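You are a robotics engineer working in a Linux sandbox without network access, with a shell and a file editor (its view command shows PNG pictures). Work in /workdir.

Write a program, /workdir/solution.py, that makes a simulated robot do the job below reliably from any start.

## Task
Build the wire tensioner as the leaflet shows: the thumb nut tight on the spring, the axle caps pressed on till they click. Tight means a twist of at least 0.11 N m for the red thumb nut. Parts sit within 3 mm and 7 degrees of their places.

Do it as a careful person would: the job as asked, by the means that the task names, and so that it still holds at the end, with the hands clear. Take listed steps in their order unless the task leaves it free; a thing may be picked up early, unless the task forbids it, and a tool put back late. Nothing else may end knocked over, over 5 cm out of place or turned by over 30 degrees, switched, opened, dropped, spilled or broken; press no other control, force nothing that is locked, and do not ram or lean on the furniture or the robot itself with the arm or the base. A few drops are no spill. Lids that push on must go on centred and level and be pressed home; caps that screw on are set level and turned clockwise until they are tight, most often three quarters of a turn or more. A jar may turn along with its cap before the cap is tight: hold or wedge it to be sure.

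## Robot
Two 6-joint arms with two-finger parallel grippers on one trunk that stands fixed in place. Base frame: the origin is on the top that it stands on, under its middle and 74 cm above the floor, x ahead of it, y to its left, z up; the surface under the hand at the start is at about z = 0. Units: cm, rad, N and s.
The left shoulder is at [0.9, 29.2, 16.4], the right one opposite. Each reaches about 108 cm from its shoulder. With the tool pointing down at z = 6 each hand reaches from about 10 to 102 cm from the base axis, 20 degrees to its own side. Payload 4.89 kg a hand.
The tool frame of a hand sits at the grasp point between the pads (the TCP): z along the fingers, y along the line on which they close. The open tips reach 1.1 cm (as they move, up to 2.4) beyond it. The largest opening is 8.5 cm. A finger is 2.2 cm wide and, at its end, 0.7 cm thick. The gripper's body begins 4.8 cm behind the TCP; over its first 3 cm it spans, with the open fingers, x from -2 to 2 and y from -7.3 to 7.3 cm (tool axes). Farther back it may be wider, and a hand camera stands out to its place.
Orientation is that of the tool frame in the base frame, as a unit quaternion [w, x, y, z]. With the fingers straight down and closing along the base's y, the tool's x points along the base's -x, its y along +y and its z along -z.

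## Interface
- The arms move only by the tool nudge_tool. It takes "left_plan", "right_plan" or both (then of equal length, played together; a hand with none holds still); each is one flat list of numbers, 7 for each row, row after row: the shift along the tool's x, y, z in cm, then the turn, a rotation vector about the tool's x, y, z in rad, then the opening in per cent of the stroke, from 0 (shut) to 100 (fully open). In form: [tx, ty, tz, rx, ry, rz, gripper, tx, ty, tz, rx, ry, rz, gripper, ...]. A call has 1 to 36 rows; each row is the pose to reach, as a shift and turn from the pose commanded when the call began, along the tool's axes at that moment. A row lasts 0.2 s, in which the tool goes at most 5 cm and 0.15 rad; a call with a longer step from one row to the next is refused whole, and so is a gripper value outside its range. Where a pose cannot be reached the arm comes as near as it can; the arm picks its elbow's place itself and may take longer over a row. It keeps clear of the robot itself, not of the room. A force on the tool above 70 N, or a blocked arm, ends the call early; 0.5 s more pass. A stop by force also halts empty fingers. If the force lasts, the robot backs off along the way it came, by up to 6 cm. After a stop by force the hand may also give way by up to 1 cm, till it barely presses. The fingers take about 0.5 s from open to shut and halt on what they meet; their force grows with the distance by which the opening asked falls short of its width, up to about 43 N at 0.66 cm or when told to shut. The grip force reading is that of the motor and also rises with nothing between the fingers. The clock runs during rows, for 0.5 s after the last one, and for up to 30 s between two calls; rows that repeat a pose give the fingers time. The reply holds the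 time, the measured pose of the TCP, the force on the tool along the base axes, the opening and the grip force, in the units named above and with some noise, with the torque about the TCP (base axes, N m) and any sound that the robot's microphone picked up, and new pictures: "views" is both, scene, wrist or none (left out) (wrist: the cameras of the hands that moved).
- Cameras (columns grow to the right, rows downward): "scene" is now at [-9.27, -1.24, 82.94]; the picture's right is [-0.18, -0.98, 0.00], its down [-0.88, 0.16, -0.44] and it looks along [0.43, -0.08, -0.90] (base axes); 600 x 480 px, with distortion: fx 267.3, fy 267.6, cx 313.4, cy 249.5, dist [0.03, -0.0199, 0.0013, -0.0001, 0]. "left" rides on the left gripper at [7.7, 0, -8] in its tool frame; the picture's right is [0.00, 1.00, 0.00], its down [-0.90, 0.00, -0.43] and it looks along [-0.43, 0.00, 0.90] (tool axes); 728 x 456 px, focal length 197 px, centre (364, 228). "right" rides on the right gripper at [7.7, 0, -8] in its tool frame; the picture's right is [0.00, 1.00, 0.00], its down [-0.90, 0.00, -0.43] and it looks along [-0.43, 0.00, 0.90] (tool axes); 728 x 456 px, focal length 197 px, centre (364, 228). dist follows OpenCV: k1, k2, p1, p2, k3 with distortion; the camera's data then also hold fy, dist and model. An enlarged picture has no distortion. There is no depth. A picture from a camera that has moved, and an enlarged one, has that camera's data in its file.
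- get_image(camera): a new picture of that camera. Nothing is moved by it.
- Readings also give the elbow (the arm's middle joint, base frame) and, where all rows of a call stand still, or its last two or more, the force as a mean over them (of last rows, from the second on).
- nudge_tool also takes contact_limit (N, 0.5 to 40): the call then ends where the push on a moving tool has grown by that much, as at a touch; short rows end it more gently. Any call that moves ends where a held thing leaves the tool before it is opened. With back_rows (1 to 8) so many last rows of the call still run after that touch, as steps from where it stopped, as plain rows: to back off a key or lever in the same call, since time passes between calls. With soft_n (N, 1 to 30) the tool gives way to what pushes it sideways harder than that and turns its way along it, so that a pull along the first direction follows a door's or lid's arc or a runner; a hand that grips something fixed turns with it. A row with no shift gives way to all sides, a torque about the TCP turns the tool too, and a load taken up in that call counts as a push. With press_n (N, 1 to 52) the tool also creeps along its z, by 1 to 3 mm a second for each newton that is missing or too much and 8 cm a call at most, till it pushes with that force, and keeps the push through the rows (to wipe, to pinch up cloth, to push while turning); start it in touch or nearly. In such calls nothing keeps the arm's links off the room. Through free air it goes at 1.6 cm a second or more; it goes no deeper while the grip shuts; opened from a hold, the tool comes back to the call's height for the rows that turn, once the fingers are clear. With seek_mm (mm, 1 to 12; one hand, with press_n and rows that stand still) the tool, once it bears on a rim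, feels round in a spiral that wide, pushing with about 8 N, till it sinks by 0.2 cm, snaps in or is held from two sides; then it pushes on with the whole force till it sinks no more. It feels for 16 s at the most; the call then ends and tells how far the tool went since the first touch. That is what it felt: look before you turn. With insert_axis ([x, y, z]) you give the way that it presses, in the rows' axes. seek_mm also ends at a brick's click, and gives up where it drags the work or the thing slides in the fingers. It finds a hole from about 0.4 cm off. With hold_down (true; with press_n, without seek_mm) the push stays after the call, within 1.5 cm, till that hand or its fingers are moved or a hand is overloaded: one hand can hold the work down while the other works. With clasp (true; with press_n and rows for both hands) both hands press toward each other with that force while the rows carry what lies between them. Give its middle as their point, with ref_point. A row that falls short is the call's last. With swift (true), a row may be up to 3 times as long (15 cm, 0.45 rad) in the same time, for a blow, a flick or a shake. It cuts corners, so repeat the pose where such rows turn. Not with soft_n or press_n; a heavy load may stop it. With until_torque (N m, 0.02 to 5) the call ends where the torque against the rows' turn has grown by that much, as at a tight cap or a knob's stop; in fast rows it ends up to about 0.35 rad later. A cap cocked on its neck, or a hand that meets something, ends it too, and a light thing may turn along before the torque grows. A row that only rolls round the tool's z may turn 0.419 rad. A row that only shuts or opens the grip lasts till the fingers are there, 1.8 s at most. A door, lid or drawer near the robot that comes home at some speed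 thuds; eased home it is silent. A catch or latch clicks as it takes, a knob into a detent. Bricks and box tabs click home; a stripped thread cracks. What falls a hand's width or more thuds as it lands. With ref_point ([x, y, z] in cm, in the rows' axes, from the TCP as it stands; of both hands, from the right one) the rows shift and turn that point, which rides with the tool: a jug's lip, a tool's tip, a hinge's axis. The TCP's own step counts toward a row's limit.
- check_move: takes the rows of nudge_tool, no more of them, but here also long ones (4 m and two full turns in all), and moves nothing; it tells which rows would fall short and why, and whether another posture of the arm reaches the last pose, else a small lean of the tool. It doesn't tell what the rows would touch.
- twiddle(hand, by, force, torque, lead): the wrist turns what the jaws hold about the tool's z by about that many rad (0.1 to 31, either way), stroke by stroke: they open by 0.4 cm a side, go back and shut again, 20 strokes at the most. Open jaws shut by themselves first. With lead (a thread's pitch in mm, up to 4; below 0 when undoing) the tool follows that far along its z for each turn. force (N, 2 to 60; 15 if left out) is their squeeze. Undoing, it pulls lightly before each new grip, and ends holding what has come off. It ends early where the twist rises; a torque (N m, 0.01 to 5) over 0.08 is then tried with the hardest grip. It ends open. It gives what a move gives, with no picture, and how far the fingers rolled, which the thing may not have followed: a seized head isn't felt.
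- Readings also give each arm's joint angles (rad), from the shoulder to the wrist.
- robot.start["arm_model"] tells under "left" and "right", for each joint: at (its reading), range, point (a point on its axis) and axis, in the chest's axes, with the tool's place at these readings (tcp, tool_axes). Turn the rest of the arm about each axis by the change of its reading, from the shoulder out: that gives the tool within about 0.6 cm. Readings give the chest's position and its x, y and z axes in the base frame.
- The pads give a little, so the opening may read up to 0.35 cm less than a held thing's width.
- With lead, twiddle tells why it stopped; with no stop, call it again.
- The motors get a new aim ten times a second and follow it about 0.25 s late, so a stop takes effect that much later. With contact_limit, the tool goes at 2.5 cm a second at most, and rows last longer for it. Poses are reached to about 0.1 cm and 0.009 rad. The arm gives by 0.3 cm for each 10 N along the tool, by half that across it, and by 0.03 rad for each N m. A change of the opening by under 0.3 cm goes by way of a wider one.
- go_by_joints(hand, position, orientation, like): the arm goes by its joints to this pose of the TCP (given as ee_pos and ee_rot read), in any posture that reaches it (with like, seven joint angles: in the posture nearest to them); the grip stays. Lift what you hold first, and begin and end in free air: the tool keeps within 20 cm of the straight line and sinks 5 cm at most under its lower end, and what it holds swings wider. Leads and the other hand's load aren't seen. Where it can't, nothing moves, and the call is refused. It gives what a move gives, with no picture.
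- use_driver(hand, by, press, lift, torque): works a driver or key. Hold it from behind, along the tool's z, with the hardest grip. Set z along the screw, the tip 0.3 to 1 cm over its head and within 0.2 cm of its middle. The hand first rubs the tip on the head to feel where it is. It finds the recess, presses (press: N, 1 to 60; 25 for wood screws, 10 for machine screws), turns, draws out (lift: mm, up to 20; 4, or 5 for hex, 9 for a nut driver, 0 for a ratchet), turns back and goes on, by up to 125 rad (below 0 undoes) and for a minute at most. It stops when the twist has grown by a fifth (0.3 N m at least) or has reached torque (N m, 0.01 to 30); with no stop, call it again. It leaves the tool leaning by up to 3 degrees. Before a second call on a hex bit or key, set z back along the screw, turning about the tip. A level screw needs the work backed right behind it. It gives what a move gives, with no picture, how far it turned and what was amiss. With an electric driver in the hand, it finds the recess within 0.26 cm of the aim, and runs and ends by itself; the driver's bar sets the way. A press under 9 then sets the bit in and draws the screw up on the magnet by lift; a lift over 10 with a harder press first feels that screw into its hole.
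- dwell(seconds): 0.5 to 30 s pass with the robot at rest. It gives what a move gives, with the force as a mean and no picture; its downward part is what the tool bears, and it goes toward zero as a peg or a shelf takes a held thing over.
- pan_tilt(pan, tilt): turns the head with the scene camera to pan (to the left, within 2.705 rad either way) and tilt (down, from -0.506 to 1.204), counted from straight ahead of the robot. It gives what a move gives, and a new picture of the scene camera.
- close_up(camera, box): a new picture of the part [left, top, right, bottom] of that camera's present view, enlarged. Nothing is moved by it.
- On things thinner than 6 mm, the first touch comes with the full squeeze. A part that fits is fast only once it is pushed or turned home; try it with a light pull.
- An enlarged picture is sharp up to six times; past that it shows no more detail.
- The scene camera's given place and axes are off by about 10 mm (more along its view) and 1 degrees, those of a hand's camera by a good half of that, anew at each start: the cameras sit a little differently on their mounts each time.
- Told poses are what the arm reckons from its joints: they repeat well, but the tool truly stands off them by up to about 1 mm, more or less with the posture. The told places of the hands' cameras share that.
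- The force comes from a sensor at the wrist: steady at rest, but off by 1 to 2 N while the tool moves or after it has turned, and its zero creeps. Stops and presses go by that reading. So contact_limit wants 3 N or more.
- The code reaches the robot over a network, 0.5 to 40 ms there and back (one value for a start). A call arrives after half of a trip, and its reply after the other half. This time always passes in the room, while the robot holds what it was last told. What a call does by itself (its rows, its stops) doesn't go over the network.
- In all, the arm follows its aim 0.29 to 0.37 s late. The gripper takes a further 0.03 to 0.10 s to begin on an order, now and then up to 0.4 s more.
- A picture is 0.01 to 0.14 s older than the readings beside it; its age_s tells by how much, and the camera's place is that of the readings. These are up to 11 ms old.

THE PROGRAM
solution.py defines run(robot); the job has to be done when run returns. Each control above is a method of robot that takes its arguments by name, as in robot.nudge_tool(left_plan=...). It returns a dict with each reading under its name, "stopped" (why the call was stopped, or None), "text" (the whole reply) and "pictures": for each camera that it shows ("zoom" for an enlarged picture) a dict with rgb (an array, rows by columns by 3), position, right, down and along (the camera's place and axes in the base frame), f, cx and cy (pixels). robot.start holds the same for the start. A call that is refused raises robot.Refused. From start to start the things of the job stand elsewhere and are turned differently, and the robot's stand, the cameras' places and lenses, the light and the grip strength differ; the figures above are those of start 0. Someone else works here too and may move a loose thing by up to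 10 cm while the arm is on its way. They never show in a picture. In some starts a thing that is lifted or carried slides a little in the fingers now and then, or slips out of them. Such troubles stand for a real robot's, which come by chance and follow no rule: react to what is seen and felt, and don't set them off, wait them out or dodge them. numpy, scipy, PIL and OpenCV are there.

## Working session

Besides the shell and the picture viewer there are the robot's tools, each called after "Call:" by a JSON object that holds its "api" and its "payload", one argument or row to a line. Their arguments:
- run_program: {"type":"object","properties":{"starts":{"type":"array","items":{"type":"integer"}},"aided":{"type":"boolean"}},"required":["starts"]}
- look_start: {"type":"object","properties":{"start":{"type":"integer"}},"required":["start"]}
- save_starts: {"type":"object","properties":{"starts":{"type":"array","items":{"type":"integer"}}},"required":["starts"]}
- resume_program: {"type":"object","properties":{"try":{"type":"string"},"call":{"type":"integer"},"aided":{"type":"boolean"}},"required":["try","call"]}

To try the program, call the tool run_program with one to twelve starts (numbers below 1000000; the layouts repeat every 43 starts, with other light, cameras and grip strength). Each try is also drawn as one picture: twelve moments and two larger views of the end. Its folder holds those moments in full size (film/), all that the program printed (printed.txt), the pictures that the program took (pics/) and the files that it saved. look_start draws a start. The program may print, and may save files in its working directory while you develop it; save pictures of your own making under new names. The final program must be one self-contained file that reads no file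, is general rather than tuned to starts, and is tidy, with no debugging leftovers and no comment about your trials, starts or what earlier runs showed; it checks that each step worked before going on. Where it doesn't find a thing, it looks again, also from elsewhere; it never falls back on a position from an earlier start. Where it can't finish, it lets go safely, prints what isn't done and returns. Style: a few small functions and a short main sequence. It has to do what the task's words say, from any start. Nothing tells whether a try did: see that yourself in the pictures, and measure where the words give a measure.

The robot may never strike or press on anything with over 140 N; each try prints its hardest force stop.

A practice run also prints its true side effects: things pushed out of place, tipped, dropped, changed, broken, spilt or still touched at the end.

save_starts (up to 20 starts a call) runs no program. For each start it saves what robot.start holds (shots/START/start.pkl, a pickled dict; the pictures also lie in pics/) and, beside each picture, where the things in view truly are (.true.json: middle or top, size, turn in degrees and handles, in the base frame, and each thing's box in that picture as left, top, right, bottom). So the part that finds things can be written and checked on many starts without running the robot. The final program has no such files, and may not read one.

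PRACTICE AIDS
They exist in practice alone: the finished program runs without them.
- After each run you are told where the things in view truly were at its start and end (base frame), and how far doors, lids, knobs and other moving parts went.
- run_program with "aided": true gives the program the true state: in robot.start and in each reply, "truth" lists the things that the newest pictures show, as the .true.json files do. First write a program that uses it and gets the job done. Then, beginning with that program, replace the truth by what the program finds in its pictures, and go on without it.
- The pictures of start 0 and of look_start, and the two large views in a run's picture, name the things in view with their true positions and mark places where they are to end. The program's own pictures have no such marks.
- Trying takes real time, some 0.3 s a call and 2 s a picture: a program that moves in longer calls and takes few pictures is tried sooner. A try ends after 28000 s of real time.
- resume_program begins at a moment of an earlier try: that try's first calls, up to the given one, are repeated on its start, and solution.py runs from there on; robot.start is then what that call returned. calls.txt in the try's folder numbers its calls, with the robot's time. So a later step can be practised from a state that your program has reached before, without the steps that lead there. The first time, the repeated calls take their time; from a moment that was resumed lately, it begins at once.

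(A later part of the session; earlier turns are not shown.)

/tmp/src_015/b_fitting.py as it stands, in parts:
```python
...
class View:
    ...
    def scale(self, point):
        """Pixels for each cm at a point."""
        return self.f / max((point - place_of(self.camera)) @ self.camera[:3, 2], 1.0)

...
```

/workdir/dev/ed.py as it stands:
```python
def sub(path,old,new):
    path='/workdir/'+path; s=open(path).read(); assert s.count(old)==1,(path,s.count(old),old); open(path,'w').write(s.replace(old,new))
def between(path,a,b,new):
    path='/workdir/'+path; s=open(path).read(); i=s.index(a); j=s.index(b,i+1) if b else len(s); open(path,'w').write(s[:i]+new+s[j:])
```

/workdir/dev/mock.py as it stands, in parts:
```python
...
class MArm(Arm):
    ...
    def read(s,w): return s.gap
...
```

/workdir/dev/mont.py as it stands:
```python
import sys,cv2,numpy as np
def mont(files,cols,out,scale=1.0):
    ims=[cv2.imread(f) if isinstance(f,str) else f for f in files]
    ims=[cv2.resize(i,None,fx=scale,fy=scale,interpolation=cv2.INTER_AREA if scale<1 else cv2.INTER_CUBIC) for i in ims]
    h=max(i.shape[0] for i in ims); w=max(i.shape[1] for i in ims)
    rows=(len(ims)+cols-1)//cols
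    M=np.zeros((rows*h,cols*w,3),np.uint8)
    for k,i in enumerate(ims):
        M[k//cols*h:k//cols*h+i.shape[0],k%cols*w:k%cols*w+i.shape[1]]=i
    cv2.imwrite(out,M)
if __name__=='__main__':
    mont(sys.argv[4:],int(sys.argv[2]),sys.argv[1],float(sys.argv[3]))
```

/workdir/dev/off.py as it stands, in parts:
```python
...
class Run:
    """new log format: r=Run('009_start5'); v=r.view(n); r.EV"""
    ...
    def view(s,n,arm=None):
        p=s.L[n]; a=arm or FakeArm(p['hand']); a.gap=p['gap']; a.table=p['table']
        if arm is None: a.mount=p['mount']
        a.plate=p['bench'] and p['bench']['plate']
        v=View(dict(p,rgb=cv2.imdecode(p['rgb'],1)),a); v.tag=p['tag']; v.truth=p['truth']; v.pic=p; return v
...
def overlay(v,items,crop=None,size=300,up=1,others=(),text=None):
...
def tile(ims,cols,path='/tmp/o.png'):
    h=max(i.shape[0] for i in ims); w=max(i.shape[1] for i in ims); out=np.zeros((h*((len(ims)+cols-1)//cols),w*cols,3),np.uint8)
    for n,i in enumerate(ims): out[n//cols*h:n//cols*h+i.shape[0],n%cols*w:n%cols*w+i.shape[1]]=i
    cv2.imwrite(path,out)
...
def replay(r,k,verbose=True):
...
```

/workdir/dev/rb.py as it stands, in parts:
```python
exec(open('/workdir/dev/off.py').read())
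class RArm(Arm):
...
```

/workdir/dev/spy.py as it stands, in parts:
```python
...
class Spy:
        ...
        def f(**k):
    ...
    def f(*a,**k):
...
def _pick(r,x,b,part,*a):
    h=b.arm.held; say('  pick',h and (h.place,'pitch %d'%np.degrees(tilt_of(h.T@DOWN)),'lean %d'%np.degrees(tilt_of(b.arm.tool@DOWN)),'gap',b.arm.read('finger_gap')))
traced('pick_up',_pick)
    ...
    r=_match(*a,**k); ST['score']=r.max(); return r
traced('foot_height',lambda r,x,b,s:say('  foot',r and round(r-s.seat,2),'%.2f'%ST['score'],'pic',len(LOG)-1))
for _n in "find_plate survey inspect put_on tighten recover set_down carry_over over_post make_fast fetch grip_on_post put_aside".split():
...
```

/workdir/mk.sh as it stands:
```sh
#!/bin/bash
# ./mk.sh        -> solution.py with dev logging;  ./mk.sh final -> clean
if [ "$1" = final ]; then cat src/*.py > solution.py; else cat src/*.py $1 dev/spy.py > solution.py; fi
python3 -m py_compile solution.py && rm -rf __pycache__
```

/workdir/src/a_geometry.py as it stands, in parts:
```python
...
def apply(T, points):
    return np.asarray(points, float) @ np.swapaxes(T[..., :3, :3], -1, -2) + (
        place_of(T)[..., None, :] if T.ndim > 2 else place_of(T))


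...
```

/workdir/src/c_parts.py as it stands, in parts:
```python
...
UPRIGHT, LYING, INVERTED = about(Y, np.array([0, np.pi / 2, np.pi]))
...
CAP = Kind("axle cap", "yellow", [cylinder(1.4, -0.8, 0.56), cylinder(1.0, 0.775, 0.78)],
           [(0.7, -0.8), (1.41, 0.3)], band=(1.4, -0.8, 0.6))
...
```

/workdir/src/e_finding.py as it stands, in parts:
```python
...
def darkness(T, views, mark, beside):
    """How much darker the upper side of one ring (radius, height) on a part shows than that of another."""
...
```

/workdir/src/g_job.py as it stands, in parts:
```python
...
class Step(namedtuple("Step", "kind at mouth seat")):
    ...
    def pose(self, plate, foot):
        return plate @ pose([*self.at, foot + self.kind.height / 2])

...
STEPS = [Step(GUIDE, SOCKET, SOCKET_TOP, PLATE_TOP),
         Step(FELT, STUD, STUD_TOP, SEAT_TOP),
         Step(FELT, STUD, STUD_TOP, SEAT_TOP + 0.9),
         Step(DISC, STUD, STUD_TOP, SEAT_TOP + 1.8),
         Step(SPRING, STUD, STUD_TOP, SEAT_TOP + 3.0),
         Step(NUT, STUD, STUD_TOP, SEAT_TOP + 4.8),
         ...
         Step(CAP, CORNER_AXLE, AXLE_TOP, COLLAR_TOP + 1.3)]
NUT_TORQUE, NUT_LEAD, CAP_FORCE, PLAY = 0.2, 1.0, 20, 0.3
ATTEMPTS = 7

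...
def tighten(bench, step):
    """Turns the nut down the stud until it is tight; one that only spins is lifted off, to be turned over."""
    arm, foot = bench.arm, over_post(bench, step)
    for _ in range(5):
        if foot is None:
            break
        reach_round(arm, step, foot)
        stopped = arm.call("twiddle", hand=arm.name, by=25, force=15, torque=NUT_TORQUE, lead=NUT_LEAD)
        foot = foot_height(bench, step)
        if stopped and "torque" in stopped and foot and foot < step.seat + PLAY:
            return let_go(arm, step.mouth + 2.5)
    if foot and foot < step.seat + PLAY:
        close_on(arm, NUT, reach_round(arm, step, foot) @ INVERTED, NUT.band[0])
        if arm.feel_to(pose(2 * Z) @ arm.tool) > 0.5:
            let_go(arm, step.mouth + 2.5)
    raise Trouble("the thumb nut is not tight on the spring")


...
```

```bash
cd /workdir && cut -c1-1000 runs/017_start1/log.txt
```

```text
  5  845   plate [0.   0.01] 0.000 0.52 pic 0
  6  845   foot -0.05 0.72 pic 1
  8  861     twiddle ['hand', 'by', 'force', 'torque', 'lead'] the twist at the wrist rose to the torque asked for [24.0, 4.07, 9.6]
  8  861 0.2 t: 861.5 | left_ee_pos: [-12.08, 23.7, 70.89] | left_ee_rot: [0.002, 0.783, 0.622, 0.001] | left_force: [-2.5, 3.9, 0.0] | left_mean force: [-2.42, 3.95, -0.1] | left_ft_torque: [-0.39, -0.41, -0.32] | left_finger_gap: 8.53 | left_grip_force: 0.1 | left_joint angles: [1.806, -0.066, 0.0, 0.454, 0.387, 1.574, 0.007] | left_elbow: [5.98, 44.91, 58.8] | right_ee_pos: [24.0, 4.07, 9.6] | right_ee_rot: [0.001, -0.201, 0.98, 0.0] | right_force: [0.1, -0.4, 0.2] | right_mean force: [0.1, -0.17, 0.29] | right_ft_torque: [0.08, 0.01, 0.01] | right_finger_gap: 3.6 | right_grip_force: 0.1 | right_joint angles: [0.925, 0.166, 0.0, 2.08, 2.248, 1.573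, 0.518] | right_elbow: [9.7, -36.02, 58.29] | chest position: [0.0, 0.0, 16.39] | chest axes: [[1.0, 0.0, 0.0], [0.0, 1.0, 0.0], [0.0, 0.0, 1.0]] | head pan, tilt: [-0.23, 1.253] | stops so far: 1, the hardest at 70 N | fingers rolled: 0.0 | strokes: 2 |
 13  865   plate [0.02 0.02] -0.000 0.51 pic 2
 14  865   foot -0.05 0.73 pic 3
 16  895     twiddle ['hand', 'by', 'force', 'torque', 'lead'] it turns too hard, or the strokes slip, at about 0.25 N m [24.1, 4.13, 9.55]
 16  895 0.3 t: 895.9 | left_ee_pos: [-12.08, 23.7, 70.89] | left_ee_rot: [0.002, 0.783, 0.622, 0.001] | left_force: [-2.5, 3.4, -0.4] | left_mean force: [-2.56, 3.43, -0.49] | left_ft_torque: [-0.32, -0.39, -0.31] | left_finger_gap: 8.53 | left_grip_force: 0.1 | left_joint angles: [1.806, -0.066, 0.0, 0.454, 0.387, 1.574, 0.007] | left_elbow: [5.98, 44.91, 58.8] | right_ee_pos: [24.1, 4.13, 9.55] | right_ee_rot: [-0.002, 0.081, 0.997, -0.001] | right_force: [0.2, 0.0, 0.1] | right_mean force: [-0.14, 0.04, 0.31] | right_ft_torque: [0.01, 0.06, 0.05] | right_finger_gap: 3.56 | right_grip_force: 0.1 | right_joint angles: [0.922, 0.169, 0.0, 2.077, 2.243, 1.569, 1.084] | right_elbow: [9.79, -35.9, 58.3] | chest position: [0.0, 0.0, 16.39] | chest axes: [[1.0, 0.0, 0.0], [0.0, 1.0, 0.0], [0.0, 0.0, 1.0]] | head pan, tilt: [-0.23, 1.253] | stops so far: 1, the hardest at 70 N | fingers rolled: 2.286 | st
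 21  900   plate [-0.02  0.03] 0.001 0.47 pic 4
 22  900   foot -0.05 0.72 pic 5
 24  922 0.4 t: 922.2 | left_ee_pos: [-12.08, 23.7, 70.89] | left_ee_rot: [0.002, 0.783, 0.622, 0.001] | left_force: [-2.6, 4.0, -0.3] | left_mean force: [-2.69, 3.81, -0.12] | left_ft_torque: [-0.4, -0.41, -0.31] | left_finger_gap: 8.53 | left_grip_force: 0.0 | left_joint angles: [1.806, -0.066, 0.0, 0.454, 0.387, 1.574, 0.007] | left_elbow: [5.98, 44.91, 58.8] | right_ee_pos: [24.0, 4.12, 9.59] | right_ee_rot: [0.002, 0.582, 0.813, 0.005] | right_force: [0.0, 0.0, 0.1] | right_mean force: [0.07, 0.33, 0.14] | right_ft_torque: [0.01, 0.05, 0.08] | right_finger_gap: 3.6 | right_grip_force: 0.2 | right_joint angles: [0.927, 0.164, 0.0, 2.086, 2.26, 1.574, 2.169] | right_elbow: [9.6, -36.02, 58.31] | chest position: [0.0, 0.0, 16.39] | chest axes: [[1.0, 0.0, 0.0], [0.0, 1.0, 0.0], [0.0, 0.0, 1.0]] | head pan, tilt: [-0.23, 1.253] | stops so far: 1, the hardest at 70 N | fingers rolled: 3.002 | strokes
 29  926   plate [-0.    0.01] -0.002 0.54 pic 6
 30  926   foot 0.05 0.68 pic 7
 32  953 0.55 t: 953.1 | left_ee_pos: [-12.08, 23.7, 70.89] | left_ee_rot: [0.002, 0.783, 0.622, 0.001] | left_force: [-2.6, 3.4, -0.6] | left_mean force: [-2.65, 3.53, -0.6] | left_ft_torque: [-0.34, -0.44, -0.3] | left_finger_gap: 8.53 | left_grip_force: 0.2 | left_joint angles: [1.806, -0.066, 0.0, 0.454, 0.387, 1.574, 0.007] | left_elbow: [5.98, 44.91, 58.8] | right_ee_pos: [24.08, 4.22, 9.68] | right_ee_rot: [0.0, 0.47, 0.883, 0.0] | right_force: [0.2, 0.1, 0.2] | right_mean force: [0.0, 0.08, -0.1] | right_ft_torque: [-0.02, 0.02, 0.01] | right_finger_gap: 3.56 | right_grip_force: 0.1 | right_joint angles: [0.925, 0.168, 0.0, 2.075, 2.244, 1.571, 1.902] | right_elbow: [9.71, -35.91, 58.3] | chest position: [0.0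, 0.0, 16.39] | chest axes: [[1.0, 0.0, 0.0], [0.0, 1.0, 0.0], [0.0, 0.0, 1.0]] | head pan, tilt: [-0.23, 1.253] | stops so far: 1, the hardest at 70 N | fingers rolled: 3.002 | strokes: 3
 37  957   plate [0.04 0.05] 0.005 0.53 pic 8
 38  957   foot 0.05 0.70 pic 9
 40  982 0.8 t: 982.8 | left_ee_pos: [-12.08, 23.71, 70.89] | left_ee_rot: [0.002, 0.783, 0.622, 0.001] | left_force: [-2.7, 3.7, -0.2] | left_mean force: [-2.8, 3.82, -0.1] | left_ft_torque: [-0.35, -0.45, -0.31] | left_finger_gap: 8.53 | left_grip_force: 0.0 | left_joint angles: [1.806, -0.066, 0.0, 0.454, 0.387, 1.574, 0.007] | left_elbow: [5.98, 44.91, 58.8] | right_ee_pos: [24.06, 4.28, 9.8] | right_ee_rot: [-0.002, 0.468, 0.884, 0.003] | right_force: [-0.1, 0.1, 0.4] | right_mean force: [0.02, -0.01, 0.69] | right_ft_torque: [-0.01, -0.03, 0.02] | right_finger_gap: 3.56 | right_grip_force: 0.1 | right_joint angles: [0.923, 0.166, 0.0, 2.077, 2.246, 1.567, 1.897] | right_elbow: [9.71, -36.01, 58.3] | chest position: [0.0, 0.0, 16.39] | chest axes: [[1.0, 0.0, 0.0], [0.0, 1.0, 0.0], [0.0, 0.0, 1.0]] | head pan, tilt: [-0.23, 1.253] | stops so far: 1, the hardest at 70 N | fingers rolled: 3.002 | 
 45  987   plate [0.   0.03] 0.001 0.54 pic 10
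 46  987   foot 0.0 0.69 pic 11
 46  987 END done 5 real 816 pics 12
```

```bash
cd /workdir/dev && python3 - <<'E'
from ed import *
sub('src/g_job.py','NUT_TORQUE, NUT_LEAD, CAP_FORCE, PLAY = 0.2, 1.0, 20, 0.3\n','''NUT_TORQUES = (0.18, 0.18, 0.18, 0.18, 0.15, 0.13)  # the later ones are for a grip that slips
NUT_LEAD, CAP_FORCE, PLAY = 1.0, 20, 0.3
''')
sub('src/g_job.py','''    for _ in range(5):
        if foot is None:
            break
''','''    for torque in NUT_TORQUES:
        if foot is None:
            break
''')
sub('src/g_job.py','torque=NUT_TORQUE,','torque=torque,')
sub('dev/spy.py',"'gap',b.arm.read('finger_gap')))","'gap',b.arm.read('finger_gap'),b.arm.read('grip_force')))")
E
cd ..; ./mk.sh
```

```text
(no output)
```

Call:
{"api": "run_program", "payload": {
  "starts": [1,4,19,3,5,6,8,9,10,13,16,17],
  "aided": true
}}

```text
start 1: the program ran to its end; ended at 841 s after 446 calls; force stops 0; side effects: none; picture: runs/018_start1/film.png
truly, at the start (base frame, cm): felt pad middle [20.6, 27.1, 1.3], turned 140.0 degrees; felt pad middle [-4.1, 16.6, 0.5], turned 20.0 degrees; pressure disc middle [25.8, 12.8, 1.4], turned 143.0 degrees; brake spring middle [19.3, 12.2, 1.7], turned 35.0 degrees; large wire pulley middle [24.7, -40.4, 0.6], turned -180.0 degrees; small wire pulley middle [10.8, -25.1, 1.4], turned 161.0 degrees; wire guide middle [20.9, -18.1, 2.6], turned 81.0 degrees; red thumb nut middle [-0.6, -8.3, 0.7], turned -137.0 degrees; axle cap middle [28.6, -30.4, 0.8], turned 92.0 degrees; tensioner leaflet middle [43.5, 1.2, 13.3], turned -97.0 degrees; grease tin middle [56.0, -51.0, 3.0], turned -78.0 degrees; flux tin middle [49.0, -59.0, 1.8], turned -78.0 degrees; pulley board middle [16.8,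 -23.6, 1.1], turned -89.0 degrees
truly, at the end (base frame, cm): felt pad middle [18.2, 2.1, 2.6], turned 135.0 degrees; felt pad middle [18.3, 2.1, 3.5], turned -11.0 degrees; pressure disc middle [18.2, 2.1, 4.6], turned 145.0 degrees; brake spring middle [18.3, 2.1, 6.1], turned 31.0 degrees; large wire pulley middle [15.1, -3.2, 3.0], turned 180.0 degrees; small wire pulley middle [19.2, -6.6, 3.0], turned 177.0 degrees; wire guide middle [14.4, 5.6, 3.4], turned 91.0 degrees; red thumb nut middle [18.3, 2.1, 7.6], turned -173.0 degrees; axle cap middle [19.2, -6.5, 4.5], turned 91.0 degrees; axle cap middle [15.1, -3.2, 4.5], turned -105.0 degrees; tensioner leaflet middle [43.5, 1.2, 13.3], turned -97.0 degrees; tensioner plate middle [16.9, -1.0, 4.1], turned -89.0 degrees; pulley board middle [16.8, -23.6, 1.1], turned -89.0 degrees; brake board middle [19.2, 21.9, 0.8], turned -87.0 degrees
setback: the right arm did not get there: stopped in row 8 (right hand): the arm was blocked (hand on something outside); the commanded pose is now the measured one
the wire tensioner is built

start 4: the program ran to its end; ended at 843 s after 463 calls; force stops 0; side effects: none; picture: runs/018_start4/film.png
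truly, at the start (base frame, cm): felt pad middle [11.3, -1.4, 0.5], turned 175.0 degrees; felt pad middle [-0.2, 21.7, 0.5], turned -173.0 degrees; pressure disc middle [9.5, 6.0, 0.6], turned 119.0 degrees; brake spring middle [24.3, 7.5, 1.7], turned 151.0 degrees; large wire pulley middle [30.8, -16.9, 1.2], turned -85.0 degrees; small wire pulley middle [7.1, -11.9, 0.6], turned 32.0 degrees; wire guide middle [18.1, -31.6, 2.6], turned -108.0 degrees; red thumb nut middle [31.0, 16.4, 1.5], turned -32.0 degrees; axle cap middle [32.0, -41.6, 0.8], turned -125.0 degrees; axle cap middle [24.8, -42.5, 0.8], turned 101.0 degrees; tensioner leaflet middle [47.6, -3.0, 13.3], turned -83.0 degrees; tensioner plate middle [22.0, -6.0, 4.1], turned -90.0 degrees; brake board middle [23.6, 17.3, 0.8], turned -84.0 degrees; pulley board middle [22.0, -27.5, 1.1], turned -90.0 degrees
truly, at the end (base frame, cm): felt pad middle [23.3, -3.0, 3.5], turned 164.0 degrees; felt pad middle [23.3, -3.0, 2.6], turned 155.0 degrees; pressure disc middle [23.3, -3.0, 4.6], turned 76.0 degrees; large wire pulley middle [20.2, -8.2, 3.0], turned -55.0 degrees; small wire pulley middle [24.2, -11.6, 3.0], turned 111.0 degrees; wire guide middle [19.5, 0.6, 3.4], turned -89.0 degrees; red thumb nut middle [23.3, -3.0, 7.6], turned -58.0 degrees; axle cap middle [24.2, -11.6, 4.5], turned -120.0 degrees; axle cap middle [20.2, -8.2, 4.4], turned 111.0 degrees; tensioner leaflet middle [47.6, -3.0, 13.3], turned -83.0 degrees; tensioner plate middle [22.0, -6.0, 4.1], turned -90.0 degrees; brake board middle [23.6, 17.3, 0.8], turned -84.0 degrees; pulley board middle [22.0, -27.5, 1.1], turned -90.0 degrees
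setback: the left arm did not get there: it fell short
the wire tensioner is built

start 19: the program ran to its end; ended at 759 s after 409 calls; force stops 0; side effects: none; picture: runs/018_start19/film.png
truly, at the start (base frame, cm): felt pad middle [12.7, 6.1, 0.5], turned -40.0 degrees; felt pad middle [26.6, 25.0, 1.3], turned -13.0 degrees; pressure disc middle [25.9, 18.3, 1.4], turned -169.0 degrees; large wire pulley middle [13.9, -8.2, 0.6], turned 139.0 degrees; small wire pulley middle [32.5, -19.7, 1.4], turned 137.0 degrees; wire guide middle [27.8, -20.6, 2.6], turned 93.0 degrees; red thumb nut middle [12.3, 22.4, 0.7], turned 86.0 degrees; axle cap middle [21.4, -25.0, 1.6], turned 61.0 degrees; axle cap middle [25.5, -32.5, 0.7], turned -174.0 degrees; tensioner leaflet middle [51.8, -2.1, 13.3], turned -97.0 degrees; grease tin middle [66.0, -51.0, 3.0], turned -78.0 degrees; flux tin middle [59.0, -59.0, 1.8], turned -78.0 degrees; pulley board middle [28.4, -21.6, 1.1], turned -93.0 degrees
truly, at the end (base frame, cm): felt pad middle [28.5, 1.9, 3.5], turned -56.0 degrees; felt pad middle [28.4, 2.1, 2.6], turned -26.0 degrees; pressure disc middle [28.5, 1.9, 4.6], turned 171.0 degrees; brake spring middle [28.5, 1.9, 6.1], turned 53.0 degrees; large wire pulley middle [25.3, -3.2, 3.0], turned 96.0 degrees; small wire pulley middle [29.2, -6.6, 3.0], turned 159.0 degrees; wire guide middle [24.7, 5.6, 3.4], turned 89.0 degrees; red thumb nut middle [28.5, 2.0, 7.6], turned 43.0 degrees; axle cap middle [25.2, -3.2, 4.5], turned 67.0 degrees; axle cap middle [29.2, -6.6, 4.4], turned -26.0 degrees; tensioner plate middle [27.0, -1.0, 4.1], turned -90.0 degrees; tensioner leaflet middle [51.8, -2.1, 13.3], turned -97.0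 degrees; pulley board middle [28.4, -21.6, 1.1], turned -93.0 degrees; brake board middle [27.0, 20.5, 0.8], turned -90.0 degrees
the wire tensioner is built

start 3: the program ran to its end; ended at 730 s after 407 calls; force stops 0; side effects: none; picture: runs/018_start3/film.png
truly, at the start (base frame, cm): felt pad middle [12.8, 30.7, 0.5], turned -158.0 degrees; felt pad middle [24.0, 12.2, 1.3], turned -123.0 degrees; pressure disc middle [18.1, -5.5, 0.6], turned 4.0 degrees; brake spring middle [31.7, 35.3, 0.9], turned -99.0 degrees; large wire pulley middle [16.3, 1.9, 0.6], turned 156.0 degrees; small wire pulley middle [35.4, -15.1, 1.4], turned -98.0 degrees; wire guide middle [40.2, -31.6, 1.8], turned 29.0 degrees; red thumb nut middle [36.2, 18.7, 1.2], turned 106.0 degrees; axle cap middle [36.0, -19.0, 1.6], turned -169.0 degrees; axle cap middle [37.3, -5.3, 0.8], turned 168.0 degrees; grease tin middle [66.0, -51.0, 3.0], turned -78.0 degrees; tensioner leaflet middle [53.0, 0.4, 13.3], turned -95.0 degrees; flux tin middle [59.0, -59.0, 1.8], turned -78.0 degrees; brake board middle [27.0, 20.5, 0.8], turned -90.0 degrees
truly, at the end (base frame, cm): felt pad middle [28.3, 2.0, 2.6], turned -177.0 degrees; felt pad middle [28.4, 2.1, 3.5], turned -139.0 degrees; pressure disc middle [28.4, 2.0, 4.6], turned 7.0 degrees; brake spring middle [28.4, 1.9, 6.1], turned -125.0 degrees; large wire pulley middle [25.2, -3.2, 3.0], turned 87.0 degrees; small wire pulley middle [29.2, -6.5, 3.0], turned -78.0 degrees; wire guide middle [24.5, 5.6, 3.4], turned 91.0 degrees; red thumb nut middle [28.3, 2.1, 7.6], turned 80.0 degrees; axle cap middle [25.2, -3.2, 4.5], turned -144.0 degrees; axle cap middle [29.2, -6.5, 4.5], turned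 169.0 degrees; tensioner plate middle [26.9, -1.0, 4.1], turned -89.0 degrees; tensioner leaflet middle [53.0, 0.4, 13.3], turned -95.0 degrees; brake board middle [27.0, 20.5, 0.8], turned -90.0 degrees; pulley board middle [27.5, -24.0, 1.1], turned -91.0 degrees
the wire tensioner is built

start 5: the program ran to its end; ended at 747 s after 419 calls; force stops 0; side effects: none; picture: runs/018_start5/film.png
truly, at the start (base frame, cm): felt pad middle [41.0, 27.1, 0.5], turned -117.0 degrees; felt pad middle [12.1, 2.0, 0.5], turned -73.0 degrees; pressure disc middle [34.3, 11.0, 1.4], turned 50.0 degrees; large wire pulley middle [21.3, -18.7, 1.4], turned 106.0 degrees; small wire pulley middle [10.3, -23.0, 0.6], turned -85.0 degrees; wire guide middle [29.3, -32.4, 2.6], turned 49.0 degrees; red thumb nut middle [40.4, 37.3, 0.7], turned 113.0 degrees; axle cap middle [32.6, -30.6, 1.6], turned 168.0 degrees; axle cap middle [34.9, -5.9, 0.8], turned 134.0 degrees; tensioner leaflet middle [50.7, 0.1, 13.3], turned -88.0 degrees; grease tin middle [66.0, -51.0, 3.0], turned -78.0 degrees; flux tin middle [59.0, -59.0, 1.8], turned -78.0 degrees; pulley board middle [27.4, -23.3, 1.1], turned -88.0 degrees; tensioner plate middle [27.0, -1.0, 4.1], turned -90.0 degrees; brake board middle [27.0, 20.5, 0.8], turned -90.0 degrees
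truly, at the end (base frame, cm): felt pad middle [28.4, 2.1, 2.6], turned -169.0 degrees; felt pad middle [28.4, 2.1, 3.5], turned -75.0 degrees; pressure disc middle [28.3, 2.1, 4.6], turned 40.0 degrees; brake spring middle [28.3, 2.1, 6.1], turned -33.0 degrees; large wire pulley middle [25.2, -3.1, 3.0], turned 61.0 degrees; small wire pulley middle [29.2, -6.5, 3.0], turned -1.0 degrees; wire guide middle [24.5, 5.6, 3.4], turned 91.0 degrees; red thumb nut middle [28.3, 2.1, 7.6], turned 38.0 degrees; axle cap middle [29.2, -6.5, 4.5], turned -176.0 degrees; axle cap middle [25.2, -3.2, 4.5], turned 128.0 degrees; tensioner plate middle [27.0, -0.9, 4.1], turned -89.0 degrees; tensioner leaflet middle [50.7, 0.1, 13.3], turned -88.0 degrees; pulley board middle [27.4, -23.3, 1.1], turned -88.0 degrees; brake board middle [27.0, 20.5, 0.8], turned -90.0 degrees
setback: the left arm did not get there: stopped in row 11 (left hand): the held thing left the tool; the commanded pose is now the measured one
the wire tensioner is built

start 6: the program ran to its end; ended at 793 s after 443 calls; force stops 0; side effects: none; picture: runs/018_start6/film.png
truly, at the start (base frame, cm): felt pad middle [29.1, 34.4, 1.3], turned -9.0 degrees; felt pad middle [18.1, 21.5, 1.1], turned -167.0 degrees; pressure disc middle [15.4, 13.0, 0.6], turned -121.0 degrees; brake spring middle [16.6, 31.4, 0.9], turned 149.0 degrees; large wire pulley middle [34.3, -21.3, 1.4], turned -152.0 degrees; small wire pulley middle [36.7, 12.6, 0.6], turned -75.0 degrees; wire guide middle [24.1, -23.7, 2.6], turned -123.0 degrees; red thumb nut middle [46.5, 34.0, 0.7], turned -163.0 degrees; axle cap middle [43.7, -29.4, 0.8], turned -108.0 degrees; axle cap middle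 [10.6, 0.9, 0.8], turned -90.0 degrees; tensioner leaflet middle [51.0, 8.3, 13.3], turned -89.0 degrees; grease tin middle [66.0, -41.0, 3.0], turned -78.0 degrees; flux tin middle [59.0, -49.0, 1.8], turned -78.0 degrees; tensioner plate middle [27.0, 9.0, 4.1], turned -90.0 degrees; brake board middle [27.0, 30.5, 0.8], turned -90.0 degrees
truly, at the end (base frame, cm): felt pad middle [28.3, 12.0, 2.6], turned -15.0 degrees; felt pad middle [28.3, 12.0, 3.5], turned -153.0 degrees; pressure disc middle [28.3, 12.1, 4.6], turned -133.0 degrees; brake spring middle [28.3, 11.9, 6.1], turned 125.0 degrees; large wire pulley middle [25.1, 6.8, 3.0], turned -110.0 degrees; small wire pulley middle [29.2, 3.4, 3.0], turned -89.0 degrees; wire guide middle [24.5, 15.6, 3.4], turned -89.0 degrees; red thumb nut middle [28.3, 12.0, 7.6], turned 131.0 degrees; axle cap middle [25.1, 6.8, 4.5], turned -97.0 degrees; axle cap middle [29.2, 3.4, 4.5], turned -62.0 degrees; tensioner plate middle [26.9, 9.0, 4.1], turned -89.0 degrees; pulley board middle [27.0, -13.3, 1.1], turned -76.0 degrees; tensioner leaflet middle [51.2, 7.7, 13.3], turned -89.0 degrees
setback: the felt pad has been moved
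the wire tensioner is built

start 8: the program ran to its end; ended at 693 s after 382 calls; force stops 0; side effects: none; picture: runs/018_start8/film.png
truly, at the start (base frame, cm): felt pad middle [34.8, 35.3, 0.5], turned 2.0 degrees; felt pad middle [12.8, 19.1, 0.5], turned -12.0 degrees; pressure disc middle [27.3, 21.4, 1.4], turned 36.0 degrees; brake spring middle [28.7, 33.3, 0.9], turned -26.0 degrees; large wire pulley middle [35.8, -14.2, 1.3], turned -45.0 degrees; small wire pulley middle [20.1, -32.2, 1.4], turned 106.0 degrees; wire guide middle [36.7, 0.4, 1.8], turned 148.0 degrees; red thumb nut middle [18.8, 11.3, 1.5], turned 36.0 degrees; axle cap middle [29.2, -35.9, 0.8], turned 106.0 degrees; axle cap middle [17.7, -5.7, 0.8], turned -45.0 degrees; varnish tin middle [64.0, 52.0, 6.0], turned -78.0 degrees; tensioner leaflet middle [53.5, -0.3, 13.3], turned -97.0 degrees; grease tin middle [66.0, -51.0, 3.0], turned -78.0 degrees; pulley board middle [27.0, -22.5, 1.1], turned -90.0 degrees
truly, at the end (base frame, cm): felt pad middle [28.5, 1.9, 3.5], turned -11.0 degrees; felt pad middle [28.5, 1.9, 2.6], turned -30.0 degrees; pressure disc middle [28.5, 1.9, 4.6], turned 17.0 degrees; brake spring middle [28.6, 1.8, 6.1], turned -48.0 degrees; large wire pulley middle [25.3, -3.2, 3.0], turned -104.0 degrees; small wire pulley middle [29.2, -6.7, 3.0], turned -140.0 degrees; wire guide middle [24.8, 5.6, 3.4], turned 89.0 degrees; red thumb nut middle [28.5, 2.0, 7.6], turned 6.0 degrees; axle cap middle [29.2, -6.7, 4.5], turned 113.0 degrees; axle cap middle [25.2, -3.2, 4.5], turned -43.0 degrees; tensioner plate middle [27.1, -1.0, 4.1], turned -91.0 degrees; tensioner leaflet middle [53.5, -0.3, 13.3], turned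 -97.0 degrees; pulley board middle [27.0, -22.5, 1.1], turned -90.0 degrees; brake board middle [27.0, 20.5, 0.8], turned -90.0 degrees
the wire tensioner is built

start 9: the program ran to its end; ended at 758 s after 426 calls; force stops 0; side effects: none; picture: runs/018_start9/film.png
truly, at the start (base frame, cm): felt pad middle [37.9, 31.1, 0.5], turned -89.0 degrees; felt pad middle [14.6, -0.8, 0.5], turned -119.0 degrees; pressure disc middle [18.5, 32.6, 0.6], turned 62.0 degrees; brake spring middle [35.6, 2.4, 0.9], turned -79.0 degrees; large wire pulley middle [18.7, -32.2, 1.4], turned -99.0 degrees; small wire pulley middle [24.4, -35.2, 1.3], turned 159.0 degrees; wire guide middle [36.4, -8.9, 1.8], turned -58.0 degrees; red thumb nut middle [19.1, 26.3, 1.5], turned -60.0 degrees; axle cap middle [31.0, -32.9, 1.6], turned 11.0 degrees; axle cap middle [11.3, -8.8, 0.8], turned -110.0 degrees; tensioner leaflet middle [50.8, -0.9, 13.3], turned -85.0 degrees; grease tin middle [66.0, -51.0, 3.0], turned -78.0 degrees; pulley board middle [27.7, -25.0, 1.1], turned -92.0 degrees; brake board middle [27.0, 20.5, 0.8], turned -90.0 degrees; varnish tin middle [64.0, 52.0, 6.0], turned -78.0 degrees
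truly, at the end (base frame, cm): felt pad middle [28.5, 2.0, 2.6], turned -95.0 degrees; felt pad middle [28.5, 2.0, 3.5], turned -132.0 degrees; pressure disc middle [28.5, 2.1, 4.6], turned 40.0 degrees; brake spring middle [28.6, 2.0, 6.1], turned -69.0 degrees; large wire pulley middle [25.2, -3.2, 3.0], turned -38.0 degrees; small wire pulley middle [29.2, -6.6, 3.0], turned -170.0 degrees; wire guide middle [24.7, 5.6, 3.4], turned -91.0 degrees; red thumb nut middle [28.4, 2.0, 7.6], turned -104.0 degrees; axle cap middle [25.2, -3.2, 4.5], turned 19.0 degrees; axle cap middle [29.2, -6.6, 4.5], turned -88.0 degrees; tensioner plate middle [27.0, -1.0, 4.1], turned -90.0 degrees; tensioner leaflet middle [50.8, -0.9, 13.3], turned -85.0 degrees; pulley board middle [27.7, -25.0, 1.1], turned -92.0 degrees; brake board middle [27.0, 20.5, 0.8], turned -90.0 degrees
setback: the left arm did not get there: it fell short
setback: the left arm did not get there: it fell short
the wire tensioner is built

start 10: the program ran to its end; ended at 796 s after 425 calls; force stops 0; side effects: none; picture: runs/018_start10/film.png
truly, at the start (base frame, cm): felt pad middle [11.0, 17.6, 1.3], turned -1.0 degrees; pressure disc middle [27.1, 30.5, 1.4], turned -45.0 degrees; large wire pulley middle [24.7, -27.7, 1.4], turned 106.0 degrees; small wire pulley middle [5.5, -17.8, 0.6], turned 146.0 degrees; red thumb nut middle [37.3, 36.3, 0.7], turned -21.0 degrees; grease tin middle [61.0, -46.0, 3.0], turned -78.0 degrees; tensioner leaflet middle [45.7, 6.6, 13.3], turned -91.0 degrees; flux tin middle [54.0, -54.0, 1.8], turned -78.0 degrees; varnish tin middle [59.0, 57.0, 6.0], turned -78.0 degrees
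truly, at the end (base frame, cm): felt pad middle [23.3, 7.2, 2.6], turned -13.0 degrees; felt pad middle [23.2, 7.1, 3.5], turned -128.0 degrees; pressure disc middle [23.3, 7.2, 4.6], turned -49.0 degrees; brake spring middle [23.2, 7.1, 6.1], turned 76.0 degrees; large wire pulley middle [20.2, 1.9, 3.0], turned 103.0 degrees; small wire pulley middle [24.2, -1.5, 3.0], turned 135.0 degrees; wire guide middle [19.4, 10.7, 3.4], turned 90.0 degrees; red thumb nut middle [23.3, 7.1, 7.6], turned -95.0 degrees; axle cap middle [20.2, 1.9, 4.5], turned 110.0 degrees; axle cap middle [24.2, -1.5, 4.5], turned -86.0 degrees; tensioner leaflet middle [46.1, 6.4, 13.3], turned -90.0 degrees; tensioner plate middle [21.9, 4.1, 4.1], turned -89.0 degrees; pulley board middle [22.0, -17.5, 1.1], turned -90.0 degrees
setback: the fingers met something beside the axle cap
the wire tensioner is built

start 13: the program ran to its end; ended at 2319 s after 1079 calls; force stops 0; side effects: none; picture: runs/018_start13/film.png
truly, at the start (base frame, cm): felt pad middle [38.4, 28.2, 0.5], turned -158.0 degrees; felt pad middle [20.9, 14.4, 1.3], turned 44.0 degrees; brake spring middle [12.4, 6.7, 1.7], turned 111.0 degrees; large wire pulley middle [31.8, -40.1, 0.6], turned -110.0 degrees; small wire pulley middle [20.7, -26.9, 1.4], turned 131.0 degrees; wire guide middle [31.7, -1.6, 1.8], turned -35.0 degrees; red thumb nut middle [11.5, -9.2, 0.7], turned -18.0 degrees; axle cap middle [28.4, -34.0, 1.6], turned 77.0 degrees; grease tin middle [61.0, -56.0, 3.0], turned -78.0 degrees; tensioner leaflet middle [46.0, -6.1, 13.3], turned -86.0 degrees; flux tin middle [54.0, -64.0, 1.8], turned -78.0 degrees; varnish tin middle [59.0, 47.0, 6.0], turned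 -78.0 degrees; pulley board middle [22.0, -27.5, 1.1], turned -90.0 degrees
truly, at the end (base frame, cm): felt pad middle [23.3, -2.9, 2.6], turned 160.0 degrees; felt pad middle [23.3, -2.9, 3.5], turned 29.0 degrees; pressure disc middle [23.3, -2.9, 4.6], turned 136.0 degrees; brake spring middle [23.3, -2.8, 6.1], turned 91.0 degrees; large wire pulley middle [20.1, -8.1, 3.0], turned -168.0 degrees; small wire pulley middle [24.1, -11.6, 3.0], turned -137.0 degrees; wire guide middle [19.5, 0.7, 3.4], turned 90.0 degrees; red thumb nut middle [23.3, -3.0, 7.6], turned -53.0 degrees; axle cap middle [28.4, -34.0, 1.6], turned 77.0 degrees; axle cap middle [37.9, 30.1, 0.8], turned -70.0 degrees; tensioner leaflet middle [46.0, -6.1, 13.3], turned -86.0 degrees; tensioner plate middle [21.9, -6.0, 4.1], turned -90.0 degrees; brake board middle [20.2, 14.2, 0.8], turned -92.0 degrees; pulley board middle [22.0, -27.5, 1.1], turned -90.0 degrees
setback: there is no way to carry the axle cap
setback: the axle cap does not come into a fit grasp
setback: there is no way to carry the axle cap
setback: the axle cap does not come into a fit grasp
setback: the axle cap does not come into a fit grasp
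setback: the axle cap does not come into a fit grasp
setback: the axle cap does not come into a fit grasp
not done: axle cap, axle cap

start 16: the program ran to its end; ended at 778 s after 428 calls; force stops 0; side effects: none; picture: runs/018_start16/film.png
truly, at the start (base frame, cm): felt pad middle [10.8, 17.0, 0.5], turned 39.0 degrees; felt pad middle [9.4, 24.3, 0.5], turned -92.0 degrees; large wire pulley middle [10.8, 4.0, 0.6], turned 81.0 degrees; small wire pulley middle [19.6, -9.7, 1.2], turned -80.0 degrees; wire guide middle [16.2, -26.1, 1.8], turned 49.0 degrees; red thumb nut middle [19.2, 19.8, 1.2], turned 29.0 degrees; axle cap middle [30.0, -12.8, 1.6], turned 58.0 degrees; tensioner leaflet middle [51.0, 9.0, 13.3], turned -86.0 degrees; varnish tin middle [64.0, 62.0, 6.0], turned -78.0 degrees; pulley board middle [28.6, -12.7, 1.1], turned -93.0 degrees; grease tin middle [66.0, -41.0, 3.0], turned -78.0 degrees; tensioner plate middle [27.0, 9.0, 4.1], turned -90.0 degrees
truly, at the end (base frame, cm): felt pad middle [28.4, 12.1, 3.5], turned 10.0 degrees; felt pad middle [28.4, 12.0, 2.6], turned -105.0 degrees; pressure disc middle [28.5, 12.0, 4.6], turned 66.0 degrees; brake spring middle [28.3, 12.0, 6.1], turned -105.0 degrees; large wire pulley middle [25.2, 6.8, 3.0], turned -2.0 degrees; small wire pulley middle [29.2, 3.4, 3.0], turned -97.0 degrees; wire guide middle [24.6, 15.6, 3.4], turned 90.0 degrees; red thumb nut middle [28.4, 12.0, 7.6], turned 5.0 degrees; axle cap middle [29.2, 3.4, 4.5], turned 75.0 degrees; axle cap middle [25.2, 6.8, 4.5], turned 1.0 degrees; tensioner plate middle [27.0, 9.0, 4.1], turned -90.0 degrees; tensioner leaflet middle [51.0, 9.0, 13.3], turned -86.0 degrees;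 pulley board middle [28.6, -12.7, 1.1], turned -93.0 degrees
setback: the left arm did not get there: stopped in row 8 (left hand): the held thing left the tool; the commanded pose is now the measured one
the wire tensioner is built

start 17: the program ran to its end; ended at 740 s after 398 calls; force stops 0; side effects: none; picture: runs/018_start17/film.png
truly, at the start (base frame, cm): felt pad middle [25.0, 25.1, 1.3], turned -93.0 degrees; felt pad middle [43.9, 41.5, 0.5], turned 31.0 degrees; pressure disc middle [19.5, 20.2, 1.3], turned 109.0 degrees; brake spring middle [38.8, 10.3, 0.9], turned 127.0 degrees; large wire pulley middle [34.4, -9.8, 1.3], turned 144.0 degrees; small wire pulley middle [32.1, -22.6, 1.2], turned 136.0 degrees; wire guide middle [25.2, -25.8, 1.8], turned 7.0 degrees; red thumb nut middle [17.6, 3.8, 0.7], turned -105.0 degrees; axle cap middle [9.2, 6.1, 0.8], turned 77.0 degrees; axle cap middle [21.7, -4.3, 1.6], turned 96.0 degrees; tensioner leaflet middle [53.6, 7.0, 13.3], turned -94.0 degrees; varnish tin middle [64.0, 62.0, 6.0], turned -78.0 degrees; brake board middle [27.0, 30.5, 0.8], turned -90.0 degrees; grease tin middle [66.0, -41.0, 3.0], turned -78.0 degrees; tensioner plate middle [27.0, 9.0, 4.1], turned -90.0 degrees; pulley board middle [25.5, -11.8, 1.1], turned -92.0 degrees
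truly, at the end (base frame, cm): felt pad middle [28.4, 11.9, 2.6], turned -102.0 degrees; felt pad middle [28.4, 12.0, 3.5], turned 53.0 degrees; pressure disc middle [28.4, 12.0, 4.6], turned 106.0 degrees; brake spring middle [28.5, 11.9, 6.1], turned 138.0 degrees; large wire pulley middle [25.2, 6.8, 3.0], turned -178.0 degrees; small wire pulley middle [29.2, 3.3, 3.0], turned -165.0 degrees; wire guide middle [24.6, 15.6, 3.4], turned 90.0 degrees; red thumb nut middle [28.5, 12.0, 7.6], turned -134.0 degrees; axle cap middle [25.2, 6.8, 4.5], turned 57.0 degrees; axle cap middle [29.2, 3.4, 4.5], turned 98.0 degrees; tensioner plate middle [27.0, 9.0, 4.1], turned -90.0 degrees; tensioner leaflet middle [53.6, 7.0, 13.3], turned -94.0 degrees; pulley board middle [25.5, -11.8, 1.1], turned -92.0 degrees; brake board middle [27.0, 30.5, 0.8], turned -90.0 degrees
the wire tensioner is built
```

```bash
cd /workdir && python3 dev/sm.py 018_start13 | cut -c1-330 | head -40; for s in 1 4 9 10 5 16 6; do python3 dev/sm.py 018_start$s 2>/dev/null | awk -v s="018_start$s " '/^##/{p=index($0,s)>0} p' | grep -B1 -A1 '!!' | cut -c1-250; echo; done
```

```text
## 018_start13 1079 2318 END done 8 real 3305 pics 246
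     >L >R
    96 guide 0.17BAD(FALSE t0) 0.38 seek f-0.05/0.51
    130 pad 0.64 >L 0.66 f-0.1/0.46
    167 pad 0.60 >R 0.61 fNone/0.39 fNone/0.38 fNone/0.34
    215 disc 0.52 fNone/0.39 fNone/0.38 fNone/0.38
    253 spring 0.51 fNone/0.29 fNone/0.29 fNone/0.24
    288 nut 0.66 f0.55/0.69 f0.3/0.66 f0.0/0.68 f0.05/0.69
    330 pulley 0.57 >L 0.56 f0.0/0.67
    367 pulley 0.62 f-0.1/0.68
    392 cap 0.68 ('right', 8) >R 0.64 ('right', 8) p150/l30 
        !!422 fetch/set_down/carry_over : there is no way to carry the axle cap
    433 cap fNone/0.23 0.66 ('left', 14) >L 0.65 ('left', 14) p179/l0 0.66 ('left', 14) p179/l0 0.65 ('right', 8) >R 0.65 ('right', 14) p165/l14 0.65 ('right', 14) p179/l0 0.65 ('left', 8) >L 
        !!570 fetch : the axle cap does not come into a fit grasp
    573 cap fNone/0.23 0.65 ('left', 8) p120/l59 
        !!596 fetch/set_down/carry_over : there is no way to carry the axle cap
    607 cap fNone/0.24 0.65 ('right', 8) >R 0.65 ('right', 14) p179/l0 0.64 ('left', 8) >L 0.64 ('right', 8) >R 0.65 ('left', 8) >L 0.64 ('left', 14) p164/l15 0.66 ('right', 8) >R 
        !!729 fetch : the axle cap does not come into a fit grasp
    732 cap fNone/0.23 0.65 ('left', 8) >L 0.65 ('right', 8) >R 0.65 ('right', 14) p165/l14 0.66 ('left', 8) >L 0.63 ('left', 14) p165/l15 0.66 ('right', 8) >R 0.65 ('left', 8) >L 
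        !!851 fetch : the axle cap does not come into a fit grasp
    854 cap fNone/0.24 0.65 ('right', 8) >R 0.66 ('right', 14) p165/l14 0.65 ('left', 8) >L 0.65 ('left', 14) p179/l0 0.64 ('right', 8) >R 0.65 ('left', 8) >L 0.64 ('right', 14) >R 
        !!971 fetch : the axle cap does not come into a fit grasp
    974 cap fNone/0.22 0.65 ('left', 8) >L 0.65 ('right', 8) >R 0.65 ('left', 14) >L 0.65 ('right', 14) >R 0.66 ('left', 8) >L 0.64 ('right', 8) >R 0.66 ('left', 14) >L 
        !!1074 fetch : the axle cap does not come into a fit grasp
    96 guide 
        !!102 fetch/inspect/travel : the right arm did not get there: stopped in row 8 (right hand): the arm was blocked (hand on something outside); the commanded pose is now the measured one
    105 guide fNone/0.31 none 0.30 seek fNone/0.41 f-0.05/0.44 f-0.1/0.43

    405 cap >R 0.59 >L 0.59 snap 
        !!447 push_home : the left arm did not get there: it fell short
    450 cap f0.05/0.62 snap f0.0/0.59

    349 cap 0.64 snap 
        !!372 push_home : the left arm did not get there: it fell short
    375 cap f0.05/0.65 snap 
        !!384 push_home : the left arm did not get there: it fell short
    387 cap f0.05/0.65 f0.0/0.64

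    372 cap 0.60 
        !!384 fetch/pick_up : the fingers met something beside the axle cap
    387 cap fNone/0.33 0.63 snap f0.0/0.58

    302 pulley 0.55 LOST 
        !!319 put_on/carry_over/travel : the left arm did not get there: stopped in row 11 (left hand): the held thing left the tool; the commanded pose is now the measured one
    322 pulley fNone/0.07 0.49 0.59 0.55 f0.1/0.66

    96 guide >L 0.36 LOST 
        !!119 put_on/carry_over/travel : the left arm did not get there: stopped in row 8 (left hand): the held thing left the tool; the commanded pose is now the measured one
    122 guide fNone/0.25 0.26BAD(err [ 0.05 -0.16  0.  ] true tilt 0 t179) 0.35 f-0.05/0.50

    126 pad >R 0.39BAD(err [ 0.23 -0.46 -0.06] true tilt 0 t0) 
        !!141 fetch/pick_up : the felt pad has been moved
    144 pad fNone/0.32 0.53 f-0.05/0.51
```

```bash
cd /workdir && python3 - <<'E'
exec(open('dev/off.py').read())
ims=[]
r=Run('018_start13'); c=0
for k,e in enumerate(r.EV):
    if e['stack'][-1]=='inspect' and e['bench']['done']>=8 and c<4:
        c+=1
        vs,charts,found,truth,fx=replay(r,k,False); f=min((f for f in found if f.shape is CAP),key=lambda f:norm(f.place-e['places'][0]))
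        T=f.T if f.T[2,2]<0 else f.T@INVERTED
        print(k,f.place,f.T[:3,2],[darkness(T,[v],(0.15,-0.8),(0.47,-0.8)) for v in vs],[(t['centre'],t['tilt']) for t in truth if 'cap' in t['name']])
        for v in vs: ims.append(overlay(v,[],crop=(f.place,1.7),size=200,text='#%d'%k))
for n,p in enumerate(r.L):
    if p['tag'].endswith('foot_height') and p['bench']['done'] in (2,3,4) and len(ims)<18:
        v=r.view(n); s=STEPS[p['bench']['done']]; pl=p['bench']['plate']
        if v.scale(apply(pl,[*s.at,4]))>35: ims.append(overlay(v,[(s.kind,s.pose(pl,s.seat))] if len(ims)%2 else [],crop=(apply(pl,[*s.at,4]),3),size=200,text='%d'%n))
tile(ims,6)
E
```

```text
14 [ 20.404 -39.848   0.78 ] [ 0.  0. -1.] [np.float64(0.7771199975006398), np.float64(0.7950004425265652)] [([28.4, -34.0, 1.6], 0), ([20.5, -39.9, 0.8], 180)]
15 [ 20.355 -39.844   0.78 ] [ 0.  0. -1.] [np.float64(0.7305298640185005), np.float64(0.7731459245440012)] [([28.4, -34.0, 1.6], 0), ([20.5, -39.9, 0.8], 180)]
16 [ 23.902 -24.013   1.58 ] [ 0. -0. -1.] [np.float64(0.7431683561028363), np.float64(0.7638145074029384)] [([28.4, -34.0, 1.6], 0), ([24.0, -24.1, 1.6], 180)]
17 [ 23.932 -24.039   1.58 ] [ 0. -0. -1.] [np.float64(0.7171132235162259), np.float64(0.8185768418553243)] [([28.4, -34.0, 1.6], 0), ([24.0, -24.1, 1.6], 180)]
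```

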